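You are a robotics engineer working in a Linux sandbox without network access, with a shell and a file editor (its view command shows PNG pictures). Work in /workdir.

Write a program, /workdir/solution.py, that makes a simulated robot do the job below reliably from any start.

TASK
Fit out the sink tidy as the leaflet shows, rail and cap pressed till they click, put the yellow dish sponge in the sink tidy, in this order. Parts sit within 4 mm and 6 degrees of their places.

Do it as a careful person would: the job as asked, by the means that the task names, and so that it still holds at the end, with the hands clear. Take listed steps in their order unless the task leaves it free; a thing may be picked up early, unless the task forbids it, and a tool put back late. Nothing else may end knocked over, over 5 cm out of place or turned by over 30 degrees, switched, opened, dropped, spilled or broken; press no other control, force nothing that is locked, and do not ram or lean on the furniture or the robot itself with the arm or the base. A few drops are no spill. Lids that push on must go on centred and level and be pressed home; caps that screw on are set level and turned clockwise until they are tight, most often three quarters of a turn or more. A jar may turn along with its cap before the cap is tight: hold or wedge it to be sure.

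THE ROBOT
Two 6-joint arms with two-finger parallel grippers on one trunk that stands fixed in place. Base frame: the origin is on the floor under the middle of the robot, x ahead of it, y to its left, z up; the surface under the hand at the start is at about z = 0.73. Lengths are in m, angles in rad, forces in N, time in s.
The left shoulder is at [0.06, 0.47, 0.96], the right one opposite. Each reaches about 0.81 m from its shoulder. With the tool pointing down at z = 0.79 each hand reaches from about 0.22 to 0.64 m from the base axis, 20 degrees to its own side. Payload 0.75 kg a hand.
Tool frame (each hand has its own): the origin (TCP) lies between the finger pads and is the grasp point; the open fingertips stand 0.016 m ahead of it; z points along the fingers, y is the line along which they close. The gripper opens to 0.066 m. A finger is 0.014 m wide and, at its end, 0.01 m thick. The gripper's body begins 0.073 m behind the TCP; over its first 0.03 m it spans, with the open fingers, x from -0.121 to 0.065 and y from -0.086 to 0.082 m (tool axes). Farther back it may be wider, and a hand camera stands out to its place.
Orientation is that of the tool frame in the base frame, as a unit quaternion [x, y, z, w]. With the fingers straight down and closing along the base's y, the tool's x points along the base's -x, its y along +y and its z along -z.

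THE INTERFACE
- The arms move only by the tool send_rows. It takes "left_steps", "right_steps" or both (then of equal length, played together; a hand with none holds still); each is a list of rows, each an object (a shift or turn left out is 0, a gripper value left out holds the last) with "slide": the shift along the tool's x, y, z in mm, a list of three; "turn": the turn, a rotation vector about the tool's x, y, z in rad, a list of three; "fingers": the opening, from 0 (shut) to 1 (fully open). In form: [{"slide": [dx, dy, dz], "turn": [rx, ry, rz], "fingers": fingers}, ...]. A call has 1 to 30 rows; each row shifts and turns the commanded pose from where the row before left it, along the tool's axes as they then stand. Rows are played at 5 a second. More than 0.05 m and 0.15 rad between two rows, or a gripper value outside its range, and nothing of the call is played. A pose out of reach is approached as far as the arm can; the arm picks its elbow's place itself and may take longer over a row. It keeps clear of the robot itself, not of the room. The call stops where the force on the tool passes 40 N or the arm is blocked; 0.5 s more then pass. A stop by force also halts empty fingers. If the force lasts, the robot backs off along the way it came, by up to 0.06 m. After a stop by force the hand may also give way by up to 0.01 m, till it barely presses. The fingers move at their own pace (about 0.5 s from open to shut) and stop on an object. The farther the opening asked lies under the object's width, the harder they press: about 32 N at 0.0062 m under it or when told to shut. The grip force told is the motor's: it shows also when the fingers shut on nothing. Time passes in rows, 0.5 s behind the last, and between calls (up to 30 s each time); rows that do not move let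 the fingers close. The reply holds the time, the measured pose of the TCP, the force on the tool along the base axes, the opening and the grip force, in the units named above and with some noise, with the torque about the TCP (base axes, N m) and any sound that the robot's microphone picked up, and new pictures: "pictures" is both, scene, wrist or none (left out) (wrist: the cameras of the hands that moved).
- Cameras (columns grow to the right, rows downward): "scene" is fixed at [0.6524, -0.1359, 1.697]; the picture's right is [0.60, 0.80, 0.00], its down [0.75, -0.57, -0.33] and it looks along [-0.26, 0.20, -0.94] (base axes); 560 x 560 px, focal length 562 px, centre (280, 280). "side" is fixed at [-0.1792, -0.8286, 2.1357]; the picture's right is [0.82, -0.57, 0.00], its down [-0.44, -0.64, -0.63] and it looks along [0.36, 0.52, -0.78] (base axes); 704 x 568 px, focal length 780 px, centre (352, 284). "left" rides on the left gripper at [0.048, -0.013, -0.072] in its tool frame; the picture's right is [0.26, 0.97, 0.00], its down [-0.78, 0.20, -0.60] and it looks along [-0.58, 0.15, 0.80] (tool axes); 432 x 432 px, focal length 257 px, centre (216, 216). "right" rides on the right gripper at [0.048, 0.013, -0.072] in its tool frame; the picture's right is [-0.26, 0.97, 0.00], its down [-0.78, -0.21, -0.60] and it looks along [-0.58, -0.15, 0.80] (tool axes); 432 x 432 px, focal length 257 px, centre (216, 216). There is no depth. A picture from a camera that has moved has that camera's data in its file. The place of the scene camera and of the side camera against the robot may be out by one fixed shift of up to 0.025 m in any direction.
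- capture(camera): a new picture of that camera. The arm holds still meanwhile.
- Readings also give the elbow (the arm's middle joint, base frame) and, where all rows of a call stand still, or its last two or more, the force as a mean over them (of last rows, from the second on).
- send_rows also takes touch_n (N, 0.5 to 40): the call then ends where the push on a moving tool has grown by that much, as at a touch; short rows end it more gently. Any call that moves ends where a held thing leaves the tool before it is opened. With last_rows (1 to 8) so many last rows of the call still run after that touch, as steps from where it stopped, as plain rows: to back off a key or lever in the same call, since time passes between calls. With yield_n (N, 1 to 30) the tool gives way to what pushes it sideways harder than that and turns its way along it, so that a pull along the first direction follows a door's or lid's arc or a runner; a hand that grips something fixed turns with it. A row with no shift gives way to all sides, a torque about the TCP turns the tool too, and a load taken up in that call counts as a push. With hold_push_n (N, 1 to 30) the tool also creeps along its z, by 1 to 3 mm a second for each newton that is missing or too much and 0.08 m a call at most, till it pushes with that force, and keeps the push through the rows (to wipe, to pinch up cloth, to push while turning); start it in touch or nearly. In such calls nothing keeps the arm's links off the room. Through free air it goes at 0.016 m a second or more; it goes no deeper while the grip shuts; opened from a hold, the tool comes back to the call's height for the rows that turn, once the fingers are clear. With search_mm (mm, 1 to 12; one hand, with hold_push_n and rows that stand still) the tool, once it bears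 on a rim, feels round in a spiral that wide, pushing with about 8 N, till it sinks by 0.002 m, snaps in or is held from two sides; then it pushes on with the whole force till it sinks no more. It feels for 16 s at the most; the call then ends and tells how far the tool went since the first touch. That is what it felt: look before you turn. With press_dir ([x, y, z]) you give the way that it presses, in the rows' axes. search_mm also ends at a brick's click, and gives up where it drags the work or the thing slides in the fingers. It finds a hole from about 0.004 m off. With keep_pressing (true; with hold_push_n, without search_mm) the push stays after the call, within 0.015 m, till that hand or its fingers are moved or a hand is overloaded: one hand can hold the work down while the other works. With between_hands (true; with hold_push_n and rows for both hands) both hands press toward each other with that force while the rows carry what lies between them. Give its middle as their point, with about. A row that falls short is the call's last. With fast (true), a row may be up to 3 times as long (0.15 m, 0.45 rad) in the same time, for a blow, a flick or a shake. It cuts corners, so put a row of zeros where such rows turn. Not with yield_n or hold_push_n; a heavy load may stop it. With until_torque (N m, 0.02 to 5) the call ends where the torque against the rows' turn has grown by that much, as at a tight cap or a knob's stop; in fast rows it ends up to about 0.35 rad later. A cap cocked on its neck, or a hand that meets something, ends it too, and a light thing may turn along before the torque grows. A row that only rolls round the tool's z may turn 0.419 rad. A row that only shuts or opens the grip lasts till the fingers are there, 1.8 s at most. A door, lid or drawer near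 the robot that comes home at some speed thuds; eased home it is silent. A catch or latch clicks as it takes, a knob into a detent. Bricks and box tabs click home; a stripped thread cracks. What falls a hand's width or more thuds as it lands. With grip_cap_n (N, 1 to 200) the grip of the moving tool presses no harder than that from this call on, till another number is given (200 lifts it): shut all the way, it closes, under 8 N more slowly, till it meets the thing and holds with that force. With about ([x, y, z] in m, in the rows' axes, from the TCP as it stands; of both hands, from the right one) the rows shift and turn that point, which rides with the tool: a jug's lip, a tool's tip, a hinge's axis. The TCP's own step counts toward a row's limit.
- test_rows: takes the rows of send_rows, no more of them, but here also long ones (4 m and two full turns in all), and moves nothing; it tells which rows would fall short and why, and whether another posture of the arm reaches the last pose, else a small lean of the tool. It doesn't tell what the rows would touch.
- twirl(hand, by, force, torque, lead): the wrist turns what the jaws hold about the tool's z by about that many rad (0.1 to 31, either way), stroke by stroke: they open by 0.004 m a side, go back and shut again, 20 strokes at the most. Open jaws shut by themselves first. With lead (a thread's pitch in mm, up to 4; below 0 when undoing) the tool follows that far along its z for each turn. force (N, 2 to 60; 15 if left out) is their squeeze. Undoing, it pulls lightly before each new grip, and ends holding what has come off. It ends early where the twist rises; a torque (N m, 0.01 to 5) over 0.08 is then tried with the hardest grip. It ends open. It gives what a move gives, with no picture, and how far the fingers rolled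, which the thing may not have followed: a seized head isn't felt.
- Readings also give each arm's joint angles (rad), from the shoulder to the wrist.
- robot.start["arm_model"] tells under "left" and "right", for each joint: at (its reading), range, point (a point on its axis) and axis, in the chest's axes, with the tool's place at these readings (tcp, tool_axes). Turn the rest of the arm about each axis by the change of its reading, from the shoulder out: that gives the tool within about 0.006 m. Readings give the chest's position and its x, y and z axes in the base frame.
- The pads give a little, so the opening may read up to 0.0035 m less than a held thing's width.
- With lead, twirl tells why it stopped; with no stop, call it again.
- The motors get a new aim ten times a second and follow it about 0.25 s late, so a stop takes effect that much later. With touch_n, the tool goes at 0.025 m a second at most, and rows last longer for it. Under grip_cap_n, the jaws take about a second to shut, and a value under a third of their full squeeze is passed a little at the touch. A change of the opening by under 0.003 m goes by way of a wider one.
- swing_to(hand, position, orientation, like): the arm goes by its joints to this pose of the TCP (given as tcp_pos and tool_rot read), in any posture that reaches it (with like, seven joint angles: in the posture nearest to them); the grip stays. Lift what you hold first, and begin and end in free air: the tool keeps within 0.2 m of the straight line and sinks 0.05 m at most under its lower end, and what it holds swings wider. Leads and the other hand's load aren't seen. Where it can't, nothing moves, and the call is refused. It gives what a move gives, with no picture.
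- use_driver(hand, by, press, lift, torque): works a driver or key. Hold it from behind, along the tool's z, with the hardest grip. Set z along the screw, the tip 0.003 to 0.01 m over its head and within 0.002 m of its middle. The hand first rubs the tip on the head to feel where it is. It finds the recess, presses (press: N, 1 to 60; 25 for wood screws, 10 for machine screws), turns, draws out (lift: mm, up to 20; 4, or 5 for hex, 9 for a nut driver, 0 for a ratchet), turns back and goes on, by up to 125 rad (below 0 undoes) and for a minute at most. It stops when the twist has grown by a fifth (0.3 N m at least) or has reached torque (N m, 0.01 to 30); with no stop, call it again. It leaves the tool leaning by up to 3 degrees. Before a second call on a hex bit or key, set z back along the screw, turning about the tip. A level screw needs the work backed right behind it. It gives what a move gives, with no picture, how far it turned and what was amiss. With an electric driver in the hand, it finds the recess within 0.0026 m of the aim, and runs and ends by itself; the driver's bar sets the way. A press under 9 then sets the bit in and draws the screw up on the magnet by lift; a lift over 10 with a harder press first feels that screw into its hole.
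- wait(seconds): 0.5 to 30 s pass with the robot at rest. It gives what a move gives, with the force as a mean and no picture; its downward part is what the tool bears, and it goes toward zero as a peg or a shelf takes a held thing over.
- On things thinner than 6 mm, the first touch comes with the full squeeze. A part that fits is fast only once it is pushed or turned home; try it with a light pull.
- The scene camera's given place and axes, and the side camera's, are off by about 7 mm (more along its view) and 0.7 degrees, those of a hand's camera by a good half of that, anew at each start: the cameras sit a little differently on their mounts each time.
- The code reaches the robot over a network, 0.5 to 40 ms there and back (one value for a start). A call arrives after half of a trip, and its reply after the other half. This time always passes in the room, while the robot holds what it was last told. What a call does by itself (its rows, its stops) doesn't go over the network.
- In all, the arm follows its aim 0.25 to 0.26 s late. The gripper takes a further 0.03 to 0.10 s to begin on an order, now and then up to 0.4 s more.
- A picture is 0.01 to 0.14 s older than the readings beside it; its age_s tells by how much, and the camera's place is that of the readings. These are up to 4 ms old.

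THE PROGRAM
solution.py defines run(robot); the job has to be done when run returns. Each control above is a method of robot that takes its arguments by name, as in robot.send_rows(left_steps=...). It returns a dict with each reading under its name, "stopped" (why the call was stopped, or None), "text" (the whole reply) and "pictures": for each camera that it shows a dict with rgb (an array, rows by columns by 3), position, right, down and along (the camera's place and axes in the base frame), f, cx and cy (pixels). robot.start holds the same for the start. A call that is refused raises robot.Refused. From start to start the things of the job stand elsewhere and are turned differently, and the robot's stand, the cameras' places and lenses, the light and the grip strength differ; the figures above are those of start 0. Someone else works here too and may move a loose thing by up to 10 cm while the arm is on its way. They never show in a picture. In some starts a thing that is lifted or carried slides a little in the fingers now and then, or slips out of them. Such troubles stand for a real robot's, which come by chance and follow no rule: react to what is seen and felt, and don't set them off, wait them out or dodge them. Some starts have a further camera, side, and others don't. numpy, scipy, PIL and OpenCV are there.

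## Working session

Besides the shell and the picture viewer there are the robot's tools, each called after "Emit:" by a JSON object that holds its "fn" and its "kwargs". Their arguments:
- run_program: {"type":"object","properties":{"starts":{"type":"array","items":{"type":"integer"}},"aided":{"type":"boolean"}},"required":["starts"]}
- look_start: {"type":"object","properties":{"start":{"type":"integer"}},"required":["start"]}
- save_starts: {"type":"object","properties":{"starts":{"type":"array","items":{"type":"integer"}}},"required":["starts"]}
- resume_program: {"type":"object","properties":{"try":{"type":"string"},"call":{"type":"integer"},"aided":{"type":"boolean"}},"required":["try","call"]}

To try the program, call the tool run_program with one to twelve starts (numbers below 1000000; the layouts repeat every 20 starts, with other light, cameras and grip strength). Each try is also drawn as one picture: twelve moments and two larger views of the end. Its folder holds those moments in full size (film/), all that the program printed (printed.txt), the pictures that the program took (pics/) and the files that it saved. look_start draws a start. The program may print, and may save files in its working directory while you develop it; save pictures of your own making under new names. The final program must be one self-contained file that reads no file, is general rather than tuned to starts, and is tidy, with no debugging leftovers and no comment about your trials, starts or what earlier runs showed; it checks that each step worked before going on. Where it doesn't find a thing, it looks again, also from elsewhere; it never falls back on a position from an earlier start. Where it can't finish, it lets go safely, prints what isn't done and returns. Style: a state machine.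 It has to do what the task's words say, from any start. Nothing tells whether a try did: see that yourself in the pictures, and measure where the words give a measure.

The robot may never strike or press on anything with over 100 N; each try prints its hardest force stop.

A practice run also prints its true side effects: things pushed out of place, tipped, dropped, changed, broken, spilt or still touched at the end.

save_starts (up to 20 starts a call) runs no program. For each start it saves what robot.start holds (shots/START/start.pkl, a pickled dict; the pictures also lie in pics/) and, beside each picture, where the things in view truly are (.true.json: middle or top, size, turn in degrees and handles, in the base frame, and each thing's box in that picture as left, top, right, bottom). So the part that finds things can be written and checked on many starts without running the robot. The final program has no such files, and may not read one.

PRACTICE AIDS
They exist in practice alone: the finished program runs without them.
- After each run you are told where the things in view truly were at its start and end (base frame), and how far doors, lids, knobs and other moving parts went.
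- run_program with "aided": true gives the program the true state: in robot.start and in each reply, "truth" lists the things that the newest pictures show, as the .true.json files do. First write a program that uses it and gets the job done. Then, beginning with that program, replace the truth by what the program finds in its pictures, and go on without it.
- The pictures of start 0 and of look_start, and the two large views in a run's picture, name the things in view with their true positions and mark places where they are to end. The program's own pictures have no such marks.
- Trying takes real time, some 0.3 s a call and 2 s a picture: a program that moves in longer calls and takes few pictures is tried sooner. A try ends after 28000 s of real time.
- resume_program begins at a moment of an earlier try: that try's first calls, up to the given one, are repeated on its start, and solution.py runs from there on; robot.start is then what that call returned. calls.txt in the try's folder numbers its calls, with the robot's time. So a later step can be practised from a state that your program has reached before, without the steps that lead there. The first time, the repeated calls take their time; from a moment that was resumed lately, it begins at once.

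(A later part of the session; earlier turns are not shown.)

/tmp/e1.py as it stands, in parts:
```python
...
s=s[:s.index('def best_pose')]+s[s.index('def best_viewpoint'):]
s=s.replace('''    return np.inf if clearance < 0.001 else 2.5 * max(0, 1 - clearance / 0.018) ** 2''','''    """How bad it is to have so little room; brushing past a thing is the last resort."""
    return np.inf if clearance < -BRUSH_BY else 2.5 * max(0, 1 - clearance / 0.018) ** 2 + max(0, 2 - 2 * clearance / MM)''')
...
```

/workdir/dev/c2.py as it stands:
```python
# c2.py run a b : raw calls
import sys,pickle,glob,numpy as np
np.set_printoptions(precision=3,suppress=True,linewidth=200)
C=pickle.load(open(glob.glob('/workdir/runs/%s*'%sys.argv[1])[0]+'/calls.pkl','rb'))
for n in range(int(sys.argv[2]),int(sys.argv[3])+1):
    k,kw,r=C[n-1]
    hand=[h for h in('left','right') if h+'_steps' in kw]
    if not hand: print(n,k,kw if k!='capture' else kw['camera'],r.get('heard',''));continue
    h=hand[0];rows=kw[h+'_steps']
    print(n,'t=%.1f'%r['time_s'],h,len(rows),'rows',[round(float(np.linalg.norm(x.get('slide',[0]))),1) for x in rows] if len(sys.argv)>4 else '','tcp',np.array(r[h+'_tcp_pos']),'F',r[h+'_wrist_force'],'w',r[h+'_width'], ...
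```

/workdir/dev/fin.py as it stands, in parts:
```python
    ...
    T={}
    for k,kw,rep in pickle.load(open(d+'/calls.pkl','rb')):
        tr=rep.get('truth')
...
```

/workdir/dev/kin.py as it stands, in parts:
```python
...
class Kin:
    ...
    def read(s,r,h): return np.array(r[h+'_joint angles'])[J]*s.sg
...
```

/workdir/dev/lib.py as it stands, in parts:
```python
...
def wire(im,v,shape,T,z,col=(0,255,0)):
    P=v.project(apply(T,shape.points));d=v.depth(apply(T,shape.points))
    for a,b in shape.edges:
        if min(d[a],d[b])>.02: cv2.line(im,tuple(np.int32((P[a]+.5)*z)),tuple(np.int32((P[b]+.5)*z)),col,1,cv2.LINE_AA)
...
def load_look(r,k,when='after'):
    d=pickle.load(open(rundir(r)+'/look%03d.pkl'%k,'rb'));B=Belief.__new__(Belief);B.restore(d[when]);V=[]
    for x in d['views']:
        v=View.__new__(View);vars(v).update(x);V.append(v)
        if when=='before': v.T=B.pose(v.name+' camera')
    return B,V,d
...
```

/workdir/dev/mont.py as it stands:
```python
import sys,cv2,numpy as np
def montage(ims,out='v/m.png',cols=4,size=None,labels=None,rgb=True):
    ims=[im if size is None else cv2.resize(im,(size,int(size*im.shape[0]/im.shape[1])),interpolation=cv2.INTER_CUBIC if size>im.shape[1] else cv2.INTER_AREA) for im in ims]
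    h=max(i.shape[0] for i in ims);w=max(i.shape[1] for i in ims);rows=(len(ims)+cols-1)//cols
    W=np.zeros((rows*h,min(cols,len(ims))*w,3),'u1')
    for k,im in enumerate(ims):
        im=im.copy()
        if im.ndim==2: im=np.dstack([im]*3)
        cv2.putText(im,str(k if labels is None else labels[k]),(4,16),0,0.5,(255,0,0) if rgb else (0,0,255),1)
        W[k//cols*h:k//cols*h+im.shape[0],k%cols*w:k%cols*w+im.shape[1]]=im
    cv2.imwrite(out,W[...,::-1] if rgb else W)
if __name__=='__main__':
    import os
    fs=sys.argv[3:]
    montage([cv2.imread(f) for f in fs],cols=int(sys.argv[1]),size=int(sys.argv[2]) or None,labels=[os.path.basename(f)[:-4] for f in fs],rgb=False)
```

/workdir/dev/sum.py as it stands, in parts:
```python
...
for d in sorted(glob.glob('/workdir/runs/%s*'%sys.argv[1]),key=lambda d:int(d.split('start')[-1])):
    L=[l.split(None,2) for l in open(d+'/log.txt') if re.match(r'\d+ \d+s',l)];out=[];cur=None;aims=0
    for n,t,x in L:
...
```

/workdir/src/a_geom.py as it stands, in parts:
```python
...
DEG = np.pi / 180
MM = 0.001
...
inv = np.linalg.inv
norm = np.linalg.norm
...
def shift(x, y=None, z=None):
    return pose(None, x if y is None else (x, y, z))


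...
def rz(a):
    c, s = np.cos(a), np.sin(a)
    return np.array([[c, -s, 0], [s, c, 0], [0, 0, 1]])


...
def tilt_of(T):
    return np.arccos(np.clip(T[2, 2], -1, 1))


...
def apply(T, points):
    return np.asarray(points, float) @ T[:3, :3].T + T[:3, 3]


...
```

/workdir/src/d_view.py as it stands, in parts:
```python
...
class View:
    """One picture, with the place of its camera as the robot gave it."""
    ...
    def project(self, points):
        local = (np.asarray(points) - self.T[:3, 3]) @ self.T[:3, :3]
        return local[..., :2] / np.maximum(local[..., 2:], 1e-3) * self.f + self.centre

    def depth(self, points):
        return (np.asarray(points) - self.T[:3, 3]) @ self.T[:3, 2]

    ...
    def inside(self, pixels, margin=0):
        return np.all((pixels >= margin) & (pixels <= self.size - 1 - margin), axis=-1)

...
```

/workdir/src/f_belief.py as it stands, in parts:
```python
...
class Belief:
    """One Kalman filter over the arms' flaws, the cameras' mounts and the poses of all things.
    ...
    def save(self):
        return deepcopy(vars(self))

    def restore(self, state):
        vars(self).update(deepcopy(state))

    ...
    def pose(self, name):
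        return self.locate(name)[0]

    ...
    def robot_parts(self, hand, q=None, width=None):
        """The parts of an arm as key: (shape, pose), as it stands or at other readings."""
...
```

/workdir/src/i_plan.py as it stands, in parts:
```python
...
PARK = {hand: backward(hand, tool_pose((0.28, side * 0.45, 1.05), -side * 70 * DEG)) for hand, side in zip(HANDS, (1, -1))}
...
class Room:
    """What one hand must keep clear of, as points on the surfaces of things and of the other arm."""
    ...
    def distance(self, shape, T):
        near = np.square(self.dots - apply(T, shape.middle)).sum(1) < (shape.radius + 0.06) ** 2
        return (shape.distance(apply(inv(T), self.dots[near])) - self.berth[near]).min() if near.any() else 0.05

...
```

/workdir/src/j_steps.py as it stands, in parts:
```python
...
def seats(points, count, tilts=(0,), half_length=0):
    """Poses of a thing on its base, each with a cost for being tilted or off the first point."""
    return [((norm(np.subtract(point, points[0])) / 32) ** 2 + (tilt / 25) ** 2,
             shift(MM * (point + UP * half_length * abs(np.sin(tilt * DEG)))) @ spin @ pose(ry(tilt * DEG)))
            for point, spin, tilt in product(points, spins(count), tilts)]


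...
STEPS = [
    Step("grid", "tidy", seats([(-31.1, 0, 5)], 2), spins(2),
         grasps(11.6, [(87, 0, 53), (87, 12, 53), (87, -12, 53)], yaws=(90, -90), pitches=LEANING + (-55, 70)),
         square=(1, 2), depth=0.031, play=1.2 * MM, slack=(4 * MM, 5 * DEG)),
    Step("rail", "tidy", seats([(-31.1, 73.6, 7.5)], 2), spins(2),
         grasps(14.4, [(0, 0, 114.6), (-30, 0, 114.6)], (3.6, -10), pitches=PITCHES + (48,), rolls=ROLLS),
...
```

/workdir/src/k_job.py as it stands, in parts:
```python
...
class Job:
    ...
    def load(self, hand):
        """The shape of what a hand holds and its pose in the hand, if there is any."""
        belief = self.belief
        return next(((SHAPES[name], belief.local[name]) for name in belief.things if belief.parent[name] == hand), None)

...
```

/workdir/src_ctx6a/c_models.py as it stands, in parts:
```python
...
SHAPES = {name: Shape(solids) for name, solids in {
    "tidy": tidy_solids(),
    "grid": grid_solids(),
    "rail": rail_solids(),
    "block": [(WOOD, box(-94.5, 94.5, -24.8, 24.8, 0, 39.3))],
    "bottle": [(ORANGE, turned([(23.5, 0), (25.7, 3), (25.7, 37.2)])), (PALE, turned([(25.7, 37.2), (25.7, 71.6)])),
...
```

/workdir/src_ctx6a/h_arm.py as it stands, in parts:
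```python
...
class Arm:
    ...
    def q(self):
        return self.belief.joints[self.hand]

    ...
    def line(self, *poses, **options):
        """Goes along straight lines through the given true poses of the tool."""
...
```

```bash
cd /workdir && cat > dev/hist.py <<'E'
# hist.py run name : believed offset of a part from its seat, look by look, and the truth
exec(open("/workdir/dev/lib.py").read())
for r in sys.argv[2:]:
  for d in sorted(glob.glob('/workdir/runs/%s*'%r)):
    step=[s for s in STEPS if s.name==sys.argv[1]][0];out=[];last=None
    for k in range(len(glob.glob(d+'/look*.pkl'))):
        x=pickle.load(open(d+'/look%03d.pkl'%k,'rb'));B=Belief.__new__(Belief);B.restore(x['after'])
        if B.parent.get(step.name)!=step.base: continue
        L=B.local[step.name];e=(L[:3,3]-step.seats[0][1][:3,3])/MM
        if last is None or norm(e-last)>.6: out.append('%d%s(%.1f %.1f %.1f t%.1f)'%(k,x['step'][:3],*e,tilt_of(L)/DEG));last=e
    print(d.split('/')[-1],*out,'end(%.1f %.1f %.1f)'%tuple(e) if out else '')
E
./py dev/hist.py bottle 021;./py dev/hist.py grid 021
```

```text
021_start10 33bot(-1.0 1.8 1.3 t0.7) 34bot(-0.1 1.2 0.7 t0.4) 38cap(-0.7 0.3 0.5 t1.1) 40cap(0.9 -0.5 0.4 t0.8) 43cap(1.3 -1.1 0.4 t0.7) 46cap(1.4 -0.4 0.4 t0.7) 48cap(-1.7 -4.2 0.4 t0.7) 50cap(-1.3 -3.3 0.3 t0.7) 53cap(-0.7 -3.9 0.2 t0.7) 57cap(-1.2 -3.5 0.1 t0.7) 64bru(-2.2 -2.1 0.5 t0.6) 65bru(-2.2 -0.7 0.6 t0.7) 66bru(-2.2 0.5 0.5 t0.9) 67bru(-2.5 1.7 0.5 t0.8) 69spo(-2.8 2.4 0.5 t0.8) 73spo(-3.3 2.7 0.3 t0.7) end(-3.4 2.9 0.2)
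021_start17 33bot(1.1 0.6 1.3 t0.2) 39cap(0.4 0.7 1.3 t0.3) 59bru(1.0 0.3 1.0 t0.3) 70spo(0.8 0.9 0.7 t0.3) end(0.9 1.0 0.7)
021_start19 33bot(-0.5 -0.2 0.3 t0.5) 34bot(0.1 0.9 0.5 t0.6) 43cap(-0.2 0.2 0.4 t0.9) 44cap(0.2 0.8 0.5 t0.9) 50bru(1.2 2.0 0.5 t0.8) 52bru(1.5 2.6 0.4 t0.8) 54bru(1.1 3.1 0.4 t0.8) 62spo(0.6 2.6 0.4 t0.7) end(0.6 2.7 0.4)
021_start20 34bot(-1.7 -0.9 0.5 t0.2) 41cap(-2.2 -0.7 0.8 t0.2) 47bru(-2.8 -0.5 0.9 t0.1) 50bru(-2.4 -1.1 0.6 t0.2) end(-2.7 -1.0 0.2)
021_start21 33bot(-0.2 0.7 0.8 t0.4) 49bru(-0.9 0.1 0.4 t0.3) 59spo(-1.1 0.6 0.3 t0.3) end(-1.2 0.4 0.2)
021_start22 33bot(-0.7 -2.0 1.2 t0.3) 40cap(-1.6 -1.6 1.5 t0.3) 42cap(-1.3 -2.8 1.2 t0.2) 43cap(-0.7 -3.2 1.2 t0.1) 45bru(-0.7 -3.9 1.3 t0.1) 48bru(-0.6 -4.6 1.4 t0.0) 52bru(-0.2 -5.2 1.2 t0.1) 53bru(-0.3 -4.4 1.2 t0.1) 57bru(-0.1 -3.8 0.9 t0.2) 70spo(-0.3 -4.3 0.5 t0.3) end(-0.2 -4.3 0.5)
021_start23 33bot(-0.1 0.4 0.8 t0.4) 35cap(0.4 0.7 1.0 t0.4) 39cap(1.4 0.6 0.9 t0.3) 51bru(1.2 0.1 0.5 t0.2) 57spo(1.5 0.8 0.5 t0.2) end(1.1 0.8 0.4)
021_start24 33bot(-1.1 1.4 0.9 t1.2) 36cap(-0.3 1.3 1.0 t1.1) 39cap(1.3 0.5 0.7 t0.6) 61spo(0.7 0.2 0.4 t0.6) end(0.8 0.3 0.4)
021_start25 
021_start26 33bot(-0.8 0.5 0.5 t1.2) 34bot(-0.1 0.2 0.5 t0.7) 36cap(0.9 -0.4 0.5 t0.5) 39cap(1.2 0.5 0.9 t0.5) 46bru(1.5 -0.1 1.1 t0.5) 51bru(1.6 -0.5 0.6 t0.4) 58spo(1.2 0.1 0.6 t0.3) 61spo(0.9 -0.5 0.6 t0.2) end(1.0 -0.5 0.5)
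021_start27 33bot(1.3 0.0 0.8 t0.2) 39cap(0.6 0.2 0.6 t0.2) 49bru(1.1 -0.2 0.4 t0.2) end(1.0 -0.2 0.1)
021_start28 33bot(-0.5 0.3 1.2 t0.3) 41cap(-0.5 0.8 1.7 t0.1) 45bru(-0.7 -0.0 1.3 t0.0) 47bru(-0.7 -0.5 0.8 t0.1) 54spo(-0.7 0.1 0.5 t0.3) 61spo(-1.3 0.8 0.4 t0.3) end(-1.1 0.8 0.4)
021_start10 13gri(0.4 0.3 0.4 t0.3) 36cap(-0.6 0.7 0.9 t0.0) 37cap(1.0 0.4 0.9 t0.0) 57cap(1.4 -0.1 0.8 t0.1) 77spo(0.7 -0.2 0.6 t0.1) end(0.7 -0.2 0.6)
021_start17 13gri(1.2 1.0 0.3 t0.2) 35cap(1.6 0.6 0.5 t0.3) 45bru(1.5 -0.1 0.6 t0.4) 52bru(1.5 -0.8 0.6 t0.4) 58bru(1.5 -0.1 0.6 t0.4) 59bru(1.5 0.5 0.6 t0.4) 66spo(1.7 -0.2 0.6 t0.5) 67spo(1.6 0.9 0.6 t0.5) end(1.6 1.0 0.5)
021_start19 13gri(-1.6 -2.2 -0.1 t0.1) 15rai(-1.5 -1.9 0.6 t0.1) 33bot(-2.9 -2.4 0.5 t0.2) 35cap(-3.9 -2.5 0.5 t0.2) end(-4.2 -2.7 0.4)
021_start20 13gri(-0.7 -1.2 1.0 t0.3) 61spo(-0.3 -1.7 0.6 t0.2) end(-0.5 -1.3 0.6)
021_start21 13gri(0.7 -2.9 -0.0 t0.1) 46bru(1.0 -2.8 0.5 t0.2) 58spo(0.4 -2.9 0.5 t0.2) end(0.2 -3.0 0.5)
021_start22 13gri(-1.5 0.2 0.7 t0.5) 22rai(-0.7 0.3 0.7 t0.2) 27bot(-1.1 -0.1 0.7 t0.2) 38cap(-1.1 -0.7 0.7 t0.2) 40cap(-1.0 0.1 0.7 t0.2) 47bru(-1.2 -0.7 0.7 t0.2) 51bru(-1.0 -1.5 0.7 t0.2) 53bru(-1.2 -0.1 0.7 t0.2) 58bru(-0.7 0.6 0.7 t0.2) 68spo(-1.0 -0.1 0.7 t0.3) 70spo(-1.5 -0.3 0.7 t0.3) 71spo(-1.5 0.5 0.7 t0.3) end(-1.3 0.2 0.6)
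021_start23 13gri(0.5 0.1 0.2 t0.2) 20rai(0.1 0.0 0.9 t0.2) 28bot(1.2 -0.1 0.9 t0.1) 29bot(0.3 -0.0 0.8 t0.1) end(-0.0 -0.3 0.8)
021_start24 13gri(1.7 -0.9 0.2 t0.2) 20rai(1.8 -0.7 0.7 t0.2) 31bot(1.6 -1.3 0.8 t0.2) 35cap(1.7 -0.7 0.9 t0.2) end(1.8 -0.6 0.8)
021_start25 13gri(1.1 -0.4 -0.0 t0.0) 20rai(1.7 -0.2 0.3 t0.2) 34rai(2.5 -0.8 0.4 t0.2) 39rai(3.0 -1.3 0.4 t0.1) 42rai(3.8 -1.8 0.4 t0.1) 45rai(4.3 -2.3 0.4 t0.1) end(3.9 -2.4 0.4)
021_start26 13gri(1.0 0.7 0.1 t0.1) 16rai(0.9 0.1 0.4 t0.1) 23rai(0.6 0.5 0.9 t0.4) 38cap(0.8 -0.1 0.8 t0.3) 42cap(1.0 0.4 0.8 t0.3) 46bru(0.9 -0.2 0.8 t0.3) 50bru(1.2 0.6 0.8 t0.3) end(0.7 0.7 0.7)
021_start27 13gri(-0.8 0.3 0.5 t0.2) 22rai(-0.3 0.5 0.9 t0.4) 46bru(-0.5 -0.2 0.9 t0.3) 50bru(-0.3 0.6 0.9 t0.3) 58spo(-0.4 -0.1 0.9 t0.3) 59spo(-0.6 0.6 0.8 t0.4) end(-0.5 0.7 0.7)
021_start28 13gri(-1.0 0.3 0.1 t0.1) 26bot(-0.9 -0.2 0.5 t0.2) 49bru(-1.0 0.3 0.3 t0.2) end(-1.3 0.6 0.3)
```

```bash
cd /workdir && cat > dev/th.py <<'E'
# th.py 'true name' runs : true centre over time
import sys,pickle,glob,numpy as np
for r in sys.argv[2:]:
  for d in sorted(glob.glob('/workdir/runs/%s*'%r)):
    st={}
    for l in open(d+'/log.txt'):
        w=l.split()
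        if len(w)>4 and w[2]=='STATE': st[int(w[0])]=w[3][:5]+':'+w[4][:3]
    last=None;out=[];cur=''
    for n,(k,kw,rep) in enumerate(pickle.load(open(d+'/calls.pkl','rb'))):
        tr=rep.get('truth');cur=st.get(n,cur)
        for t in (tr['things'] if isinstance(tr,dict) and 'things' in tr else tr or []):
            if t['name']==sys.argv[1] and 'centre' in t:
                c=(*np.round(np.array(t['centre'])*1e3).astype(int).tolist(),int(t['yaw']))
                if c!=last: out.append('%d %s %s'%(n+1,cur,str(c).replace(' ','')))
                last=c
    print(d.split('/')[-1],' | '.join(out[-14:]))
E
./py dev/th.py 'soap bottle' 021_start19 021_start22 021_start10 021_start20; ./py dev/th.py 'sink tidy' 021_start19 021_start22 021_start10 021_start20;./py dev/th.py 'drain grid' 021_start19 021_start25
```

```text
021_start19 182 aim:bot (393,38,835,-125) | 183 aim:bot (394,38,824,-125) | 184 aim:bot (393,36,835,-125) | 185 aim:bot (394,34,830,-125) | 186 aim:bot (395,34,824,-125) | 187 aim:bot (395,34,823,-125) | 189 inser:bot (395,32,809,-125) | 190 inser:bot (396,34,792,-125) | 193 relea:bot (396,33,788,-125) | 254 inser:cap (396,33,789,-125) | 255 inser:cap (397,33,789,-125) | 256 inser:cap (397,33,789,-126) | 262 relea:cap (397,34,788,-126) | 298 carry:bru (394,33,788,-126)
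021_start22 177 carry:bot (370,-54,829,111) | 180 aim:bot (373,-53,837,110) | 181 aim:bot (371,-52,834,110) | 182 aim:bot (370,-52,823,110) | 185 inser:bot (369,-52,810,110) | 186 inser:bot (369,-51,790,111) | 187 inser:bot (368,-51,789,111) | 189 relea:bot (368,-51,788,111) | 236 inser:cap (367,-51,789,111) | 237 inser:cap (368,-51,788,111) | 238 inser:cap (367,-51,788,111) | 241 press:cap (367,-51,789,111) | 242 press:cap (366,-51,789,111) | 245 relea:cap (366,-51,788,111)
021_start10 328 line_:cap (490,-124,791,-58) | 329 line_:cap (491,-123,791,-57) | 330 line_:cap (495,-127,789,-56) | 331 line_:cap (496,-128,788,-56) | 336 line_:cap (493,-128,788,-57) | 339 line_:cap (493,-129,788,-58) | 363 inser:cap (494,-129,789,-58) | 364 inser:cap (494,-128,789,-59) | 367 press:cap (494,-128,788,-58) | 368 press:cap (494,-128,789,-59) | 371 relea:cap (494,-128,788,-59) | 407 carry:bru (498,-125,789,-59) | 411 aim:bru (500,-125,789,-58) | 412 aim:bru (500,-125,788,-57)
021_start20 187 lift:bot (381,-184,832,-15) | 188 lift:bot (382,-184,833,-15) | 191 carry:bot (411,-44,832,-104) | 192 carry:bot (410,-44,831,-104) | 195 aim:bot (411,-45,837,-104) | 196 aim:bot (407,-44,832,-104) | 197 aim:bot (408,-43,823,-104) | 200 inser:bot (408,-42,811,-104) | 201 inser:bot (408,-40,789,-103) | 204 relea:bot (408,-40,788,-103) | 252 inser:cap (408,-40,789,-103) | 253 inser:cap (408,-40,788,-103) | 257 press:cap (408,-40,789,-103) | 260 relea:cap (408,-40,788,-103)
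021_start19 1 surve:gri (442,-51,748,104) | 193 relea:bot (442,-53,748,104)
021_start22 1 surve:gri (353,44,748,-94) | 307 relea:bru (353,45,748,-94) | 334 take:bru (353,44,748,-94)
021_start10 201 line_:cap (453,-54,748,-90) | 203 line_:cap (455,-54,754,-90) | 204 line_:cap (453,-54,748,-90) | 206 line_:cap (455,-54,753,-90) | 207 line_:cap (455,-53,753,-90) | 210 retre:cap (454,-53,748,-90) | 211 choos:cap (451,-57,748,-91) | 217 appro:cap (458,-46,748,-87) | 221 line_:cap (463,-39,748,-85) | 222 line_:cap (463,-38,748,-85) | 223 line_:cap (465,-37,748,-84) | 291 line_:cap (464,-37,748,-84) | 292 line_:cap (465,-37,748,-84) | 311 retre:cap (464,-37,748,-84)
021_start20 1 surve:gri (382,51,748,-88) | 150 press:rai (383,51,748,-88)
021_start19 68 aim:gri (456,-79,807,-76) | 69 aim:gri (456,-79,798,-76) | 70 aim:gri (456,-81,810,-76) | 71 aim:gri (458,-81,808,-76) | 72 aim:gri (457,-79,797,-76) | 73 aim:gri (456,-81,812,-75) | 74 aim:gri (458,-81,811,-76) | 75 aim:gri (459,-81,802,-76) | 78 inser:gri (459,-80,786,-76) | 79 inser:gri (460,-81,766,-76) | 80 inser:gri (460,-80,766,-76) | 82 relea:gri (460,-80,765,-76) | 193 relea:bot (462,-84,765,-76) | 194 relea:bot (461,-84,765,-76)
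021_start25 63 aim:gri (437,139,801,-100) | 64 aim:gri (437,138,814,-100) | 65 aim:gri (436,139,810,-101) | 66 aim:gri (435,139,799,-101) | 69 inser:gri (434,138,788,-101) | 70 inser:gri (435,137,766,-101) | 71 inser:gri (434,137,766,-101) | 73 relea:gri (435,137,765,-101) | 207 inser:rai (435,138,765,-101) | 212 press:rai (435,137,765,-101) | 213 press:rai (433,136,765,-101) | 273 press:rai (432,135,765,-101) | 458 press:rai (432,134,765,-101) | 479 press:rai (431,134,765,-101)
```

```bash
cd /workdir && ./lg 021_start10 190 235 'support|refind' | cut -c1-150; ./lg 021_start19 186 197 'support|refind' | cut -c1-150; cat > dev/l4.py <<'E'
# l4.py run:look:cam ... zoom on the working hand with its collision model
exec(open("/workdir/dev/lib.py").read())
ims=[];lab=[]
for a in sys.argv[1:]:
    r,k,c=a.split(':');B,V,d=load_look(r,int(k))
    for v in V:
        if v.name[0] in c:
            z=4;im=cv2.resize(np.uint8(255*(v.rgb/255.)**.55),None,fx=z,fy=z,interpolation=cv2.INTER_CUBIC)
            if v.name!=d['hand']:
                for key,(sh,T) in B.robot_parts(d['hand']).items():
                    if 'arm' not in key[1]: wire(im,v,sh,T,z)
                c0=(v.project(B.pose(d['hand'])@[0,0,-.06,1])[:2] if 0 else v.project(apply(B.pose(d['hand']),(0,0,-.06))))*z;R=int(.16*v.f/v.depth(B.pose(d['hand'])[:3,3])*z)
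                im=cv2.getRectSubPix(im,(2*R,2*R),tuple(map(float,c0)))
            ims.append(im);lab.append(a)
            room=Room(B,d['hand'],without=[d['step']]);print(a,{k[1]:round(room.distance(*p)*1e3) for k,p in B.robot_parts(d['hand']).items()})
montage(ims,cols=min(3,len(ims)),size=1500//min(3,max(2,len(ims))),labels=lab)
E
./py dev/l4.py 021_start10:35:sr 021_start10:36:s 021_start10:38:s 021_start19:32:r 021_start19:31:s
```

```text
190   look#34 scene bottle [0.4 -2.4 0.8] 0
192 direct cap 3.52 right
192 STATE approach cap right
197   look#35 right scene bottle [0.3 -2.4 0.8] 0 cap [-0.1 -4.9 0.3] 0
197 STATE line_up cap right
200   arrive [5.6 7.4 24.4] [1.5 -1.4 -0.4]
203   arrive [11.2 3.0 24.4] [2.3 -1.8 -1.0]
206   arrive [8.9 3.1 24.8] [2.0 -2.1 -0.8]
209   look#36 right scene bottle [0.5 -1.8 -3.3] 0 cap [-0.1 -5.0 0.3] 0
209 STATE retreat cap right
210 STATE choose cap right
213   look#37 scene bottle [-0.6 -3.4 0.9] 0 cap [-0.2 -4.9 0.3] 0
215 direct cap 3.68 right
215 STATE approach cap right
220   loose hands 0.32 0.43
220   moved brush [-18.8 -59.9 0.0 0.1 -0.1 -7.6]
220   look#38 right scene bottle [0.8 -2.4 0.6] 0 cap [-0.2 -5.0 0.3] 0
220 STATE line_up cap right
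223 STOPPED stopped in row 9 (right hand): the force on the tool passed its limit at 40 N (the readings are from after the stop); the commanded pose i
223 TEXT stopped in row 9 (right hand) the force on the tool passed its limit at 40 N (the readings are from after the stop); the commanded pose is no
223 STATE retreat cap right
224 STATE choose cap right
227   loose hands 0.32 0.32
227   look#39 scene bottle [0.1 -3.2 0.6] 0 cap [-0.3 -4.9 0.3] 0
229 direct cap 16.04 right
229 STATE approach cap right
235   look#40 right scene bottle [0.3 -3.7 0.5] 0 cap [-0.4 -5.1 0.3] 0
235 STATE line_up cap right
186   arrive [-0.359 -0.382 0.260] [0.016 -0.006 -0.289]
188   look#31 right bottle [-2.1 1.0 -0.2] 0
188 aimed [0.3 0.1 34.6 -0.0 0.2 -0.3] doubt 0.27
188 STATE insert bottle right
189 sink 22.00 [-0.3 -1.8 20.0 -0.5 0.5 -0.4]
190 sink 0.70 [1.1 -0.1 3.7 -0.2 0.1 -0.2]
192   look#32 right bottle [-2.5 0.8 -0.4] 0
192    seen [0.6 -0.4 3.4 -0.2 0.3 -0.4]
192 STATE release bottle right
194 STATE check bottle right
197   look#33 right scene bottle [-1.7 0.5 0.6] 0
197 RESULT bottle True [0.3 -0.4 0.3 -0.3 -0.4 -0.0]
197 STATE choose bottle right
021_start10:35:sr {'finger+': 5, 'finger-': 27, 'gripper': 13, 'lens': 9, 'forearm': 50, 'upper arm': 56}
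021_start10:35:sr {'finger+': 5, 'finger-': 27, 'gripper': 13, 'lens': 9, 'forearm': 50, 'upper arm': 56}
021_start10:36:s {'finger+': 11, 'finger-': 25, 'gripper': -1, 'lens': 17, 'forearm': 50, 'upper arm': 57}
021_start10:38:s {'finger+': 4, 'finger-': 4, 'gripper': -2, 'lens': -3, 'forearm': 50, 'upper arm': 57}
021_start19:32:r {'finger+': 12, 'finger-': 25, 'gripper': 15, 'lens': 50, 'forearm': 115, 'upper arm': 58}
```

View /workdir/v/m.png

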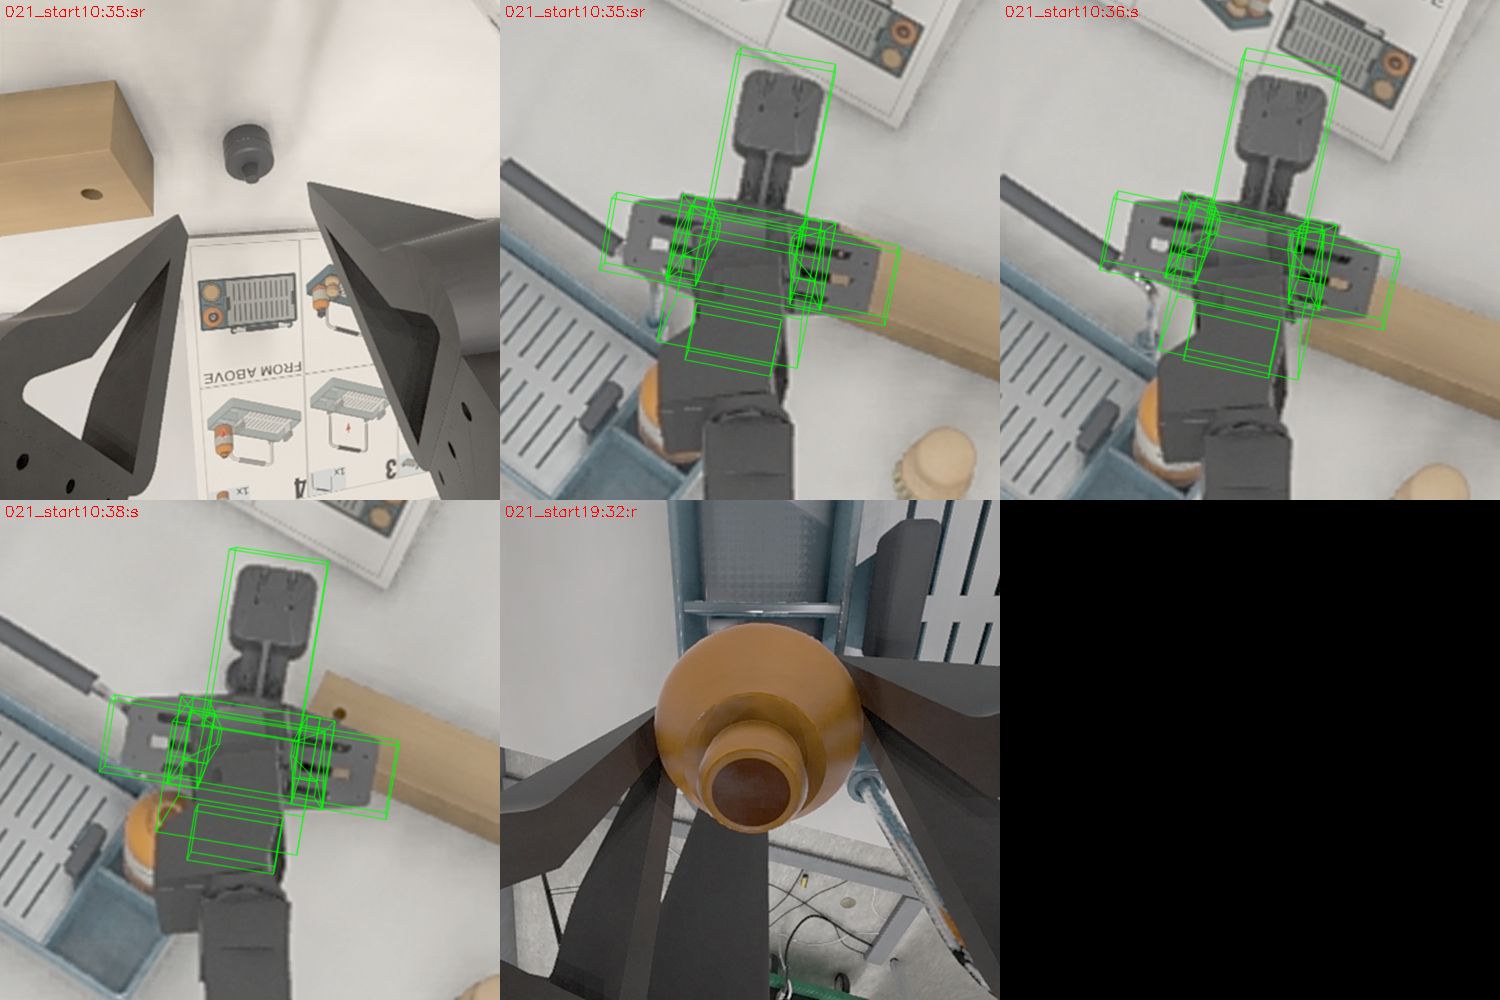

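```bash
cd /workdir && ./py dev/c2.py 021_start19 188 195 | cut -c1-260; cat > /tmp/q.py <<'E'
exec(open("/workdir/dev/lib.py").read())
B,V,d=load_look('021_start19',32);h='right'
for key,(sh,T) in B.robot_parts(h).items():
    if key[1]=='finger+':
        for n in ('grid','tidy','rail'):
            P=apply(inv(T)@B.pose(n),SHAPES[n].dots);k=sh.distance(P).argsort()[:4];print(n,P[k]/MM)
B,V,d=load_look('021_start19',51);print(d['step'],[v.name for v in V])
for k in range(47,53):
  B,V,d=load_look('021_start19',k)
  for key,(sh,T) in B.robot_parts(h).items():
    if 'arm' not in key[1]:
        for n in ('bottle','cap'):
            P=apply(inv(T)@B.pose(n),SHAPES[n].dots);D=sh.distance(P)
            if D.min()<.012: print(k,key[1],n,D.min()/MM,P[D.argmin()]/MM)
E
./py /tmp/q.py; ./lg 021_start19 290 312 'support|refind' | cut -c1-150
```

```text
188 capture right 
189 t=323.3 right 10 rows  tcp [0.393 0.036 0.825] F [-2.0, -5.3, 0.5] w 0.0502 32.9  
190 t=327.0 right 16 rows  tcp [0.394 0.038 0.808] F [1.6, 2.4, 1.3] w 0.0502 32.9  
191 wait {'seconds': 0.5} 
192 capture right 
193 t=330.2 right 1 rows  tcp [0.393 0.039 0.808] F [-0.3, 1.3, 2.7] w 0.0638 0.1  
194 t=333.5 right 14 rows  tcp [0.377 0.029 0.877] F [7.1, 11.5, -2.3] w 0.064 0.1  
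195 wait {'seconds': 0.5} 
grid [[ 5.6  14.1  15.81]
 [ 6.35 14.1  16.01]
 [ 4.03 12.13 22.04]
 [ 5.2  12.13 22.35]]
tidy [[-16.8    2.07  41.02]
 [ -9.68   4.04  42.91]
 [ -2.56   6.02  44.8 ]
 [-23.91   0.1   39.13]]
rail [[-38.41  19.86 -56.06]
 [-39.2   18.56 -57.29]
 [-39.99  18.15 -57.69]
 [-39.2   15.66 -54.23]]
brush ['right']
52 finger+ bottle 5.223959580807997 [ 34.8    2.42 -46.94]
52 finger+ cap 2.71668640354222 [ 31.99   4.94 -46.72]
52 gripper cap 11.483551037232843 [ 33.48  13.66 -66.45]
52 lens cap 2.1739592522905387 [ 39.78  13.57 -68.83]
291   look#48 right brush [-1.6 1.3 -0.1] 0
291 before shut [-0.9 -0.0 -1.5 -0.4 -0.2 -1.1] open 57.40
292 width 35.90
292 STATE lift brush right
296   look#49 right scene brush [-1.9 1.0 0.0] 0
296 STATE carry brush right
296 tight route -0.02
301   look#50 right scene brush [-2.5 1.0 -0.1] 0
301 STATE aim brush right
304   arrive [-3.5 0.8 -2.2] [-0.270 0.058 -0.343]
307   arrive [-1.5 -0.5 -3.0] [-0.312 0.018 0.009]
310   arrive [0.096 0.822 0.425] [0.322 -0.307 0.319]
312   look#51 right brush [-2.5 1.5 -0.6] 0
312 aimed [-0.6 -0.2 33.7 -0.0 -0.4 0.3] doubt 0.32
312 STATE insert brush right
```

```bash
cd /workdir && cat > /tmp/q.py <<'E'
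exec(open("/workdir/dev/lib.py").read())
# space carving of the wrist region from scene views, in the wrist link's frame and in the tool frame
g=np.mgrid[-.16:.16:.004,-.14:.14:.004,-.32:.03:.004];P=g.reshape(3,-1).T;votes={k:np.zeros((2,len(P))) for k in ('tool','link')}
import random
files=[f for f in glob.glob('/workdir/runs/021_*/look*.pkl') if 'start25' not in f and 'start10' not in f];random.seed(0);random.shuffle(files);n=0
for f in files[:420]:
    d=pickle.load(open(f,'rb'));B=Belief.__new__(Belief);B.restore(d['after'])
    for x in d['views']:
        v=View.__new__(View);vars(v).update(x);h=d['hand']
        if v.name==h or abs(B.joints[h]-PARK[h]).max()<.2: continue
        bright=cv2.erode(np.uint8(v.rgb[...,1]/v.white[1]>.72),np.ones((3,3)))
        T=B.pose(h);q=B.joints[h]+B.offsets[h];n+=1
        for k,F in (('tool',T),('link',T@pose(rz(-q[5])))):
            W=apply(F,P);px=v.project(W).round().astype(int);ok=v.inside(px)&(v.depth(W)>.05)
            votes[k][0,ok]+=1;votes[k][1,ok]+=bright[px[ok,1],px[ok,0]]
print(n);ims=[]
for k in votes:
    occ=(votes[k][1]<.02*votes[k][0]).reshape(g.shape[1:]);np.save('/tmp/occ_%s.npy'%k,occ)
    for ax in (1,0):
        im=np.uint8(255-np.minimum(occ.sum(ax)*12+60*occ.any(ax),255)).T;im=cv2.cvtColor(cv2.resize(im,None,fx=8,fy=8,interpolation=0),8)
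        o=np.array([-.16 if ax else -.14,-.32])
        for name,T in (('gripper',np.eye(4)),('lens',np.eye(4)),('finger+',shift(0,.025,0))):
            S=SHAPES[name];Q=np.int32(((apply(T,S.points)[:,[1-ax,2]]-o)/.004+.5)*8)
            for a,b in S.edges: cv2.line(im,tuple(Q[a]),tuple(Q[b]),(255,0,0))
        for t in np.arange(-.3,.2,.05):
            for u in np.arange(-.15,.16,.05): cv2.circle(im,tuple(np.int32(((np.array([u,t])-o)/.004+.5)*8)),3 if abs(u)+abs(t)>1e-6 else 6,(0,160,0),-1)
        ims.append(cv2.copyMakeBorder(im,0,720-im.shape[0],0,720-im.shape[1],0))
montage(ims,cols=2,size=600,labels=['tool xz','tool yz','link xz','link yz'])
E
time ./py /tmp/q.py
```

```text
245
real	0m56.436s
user	0m45.280s
sys	0m2.899s
```

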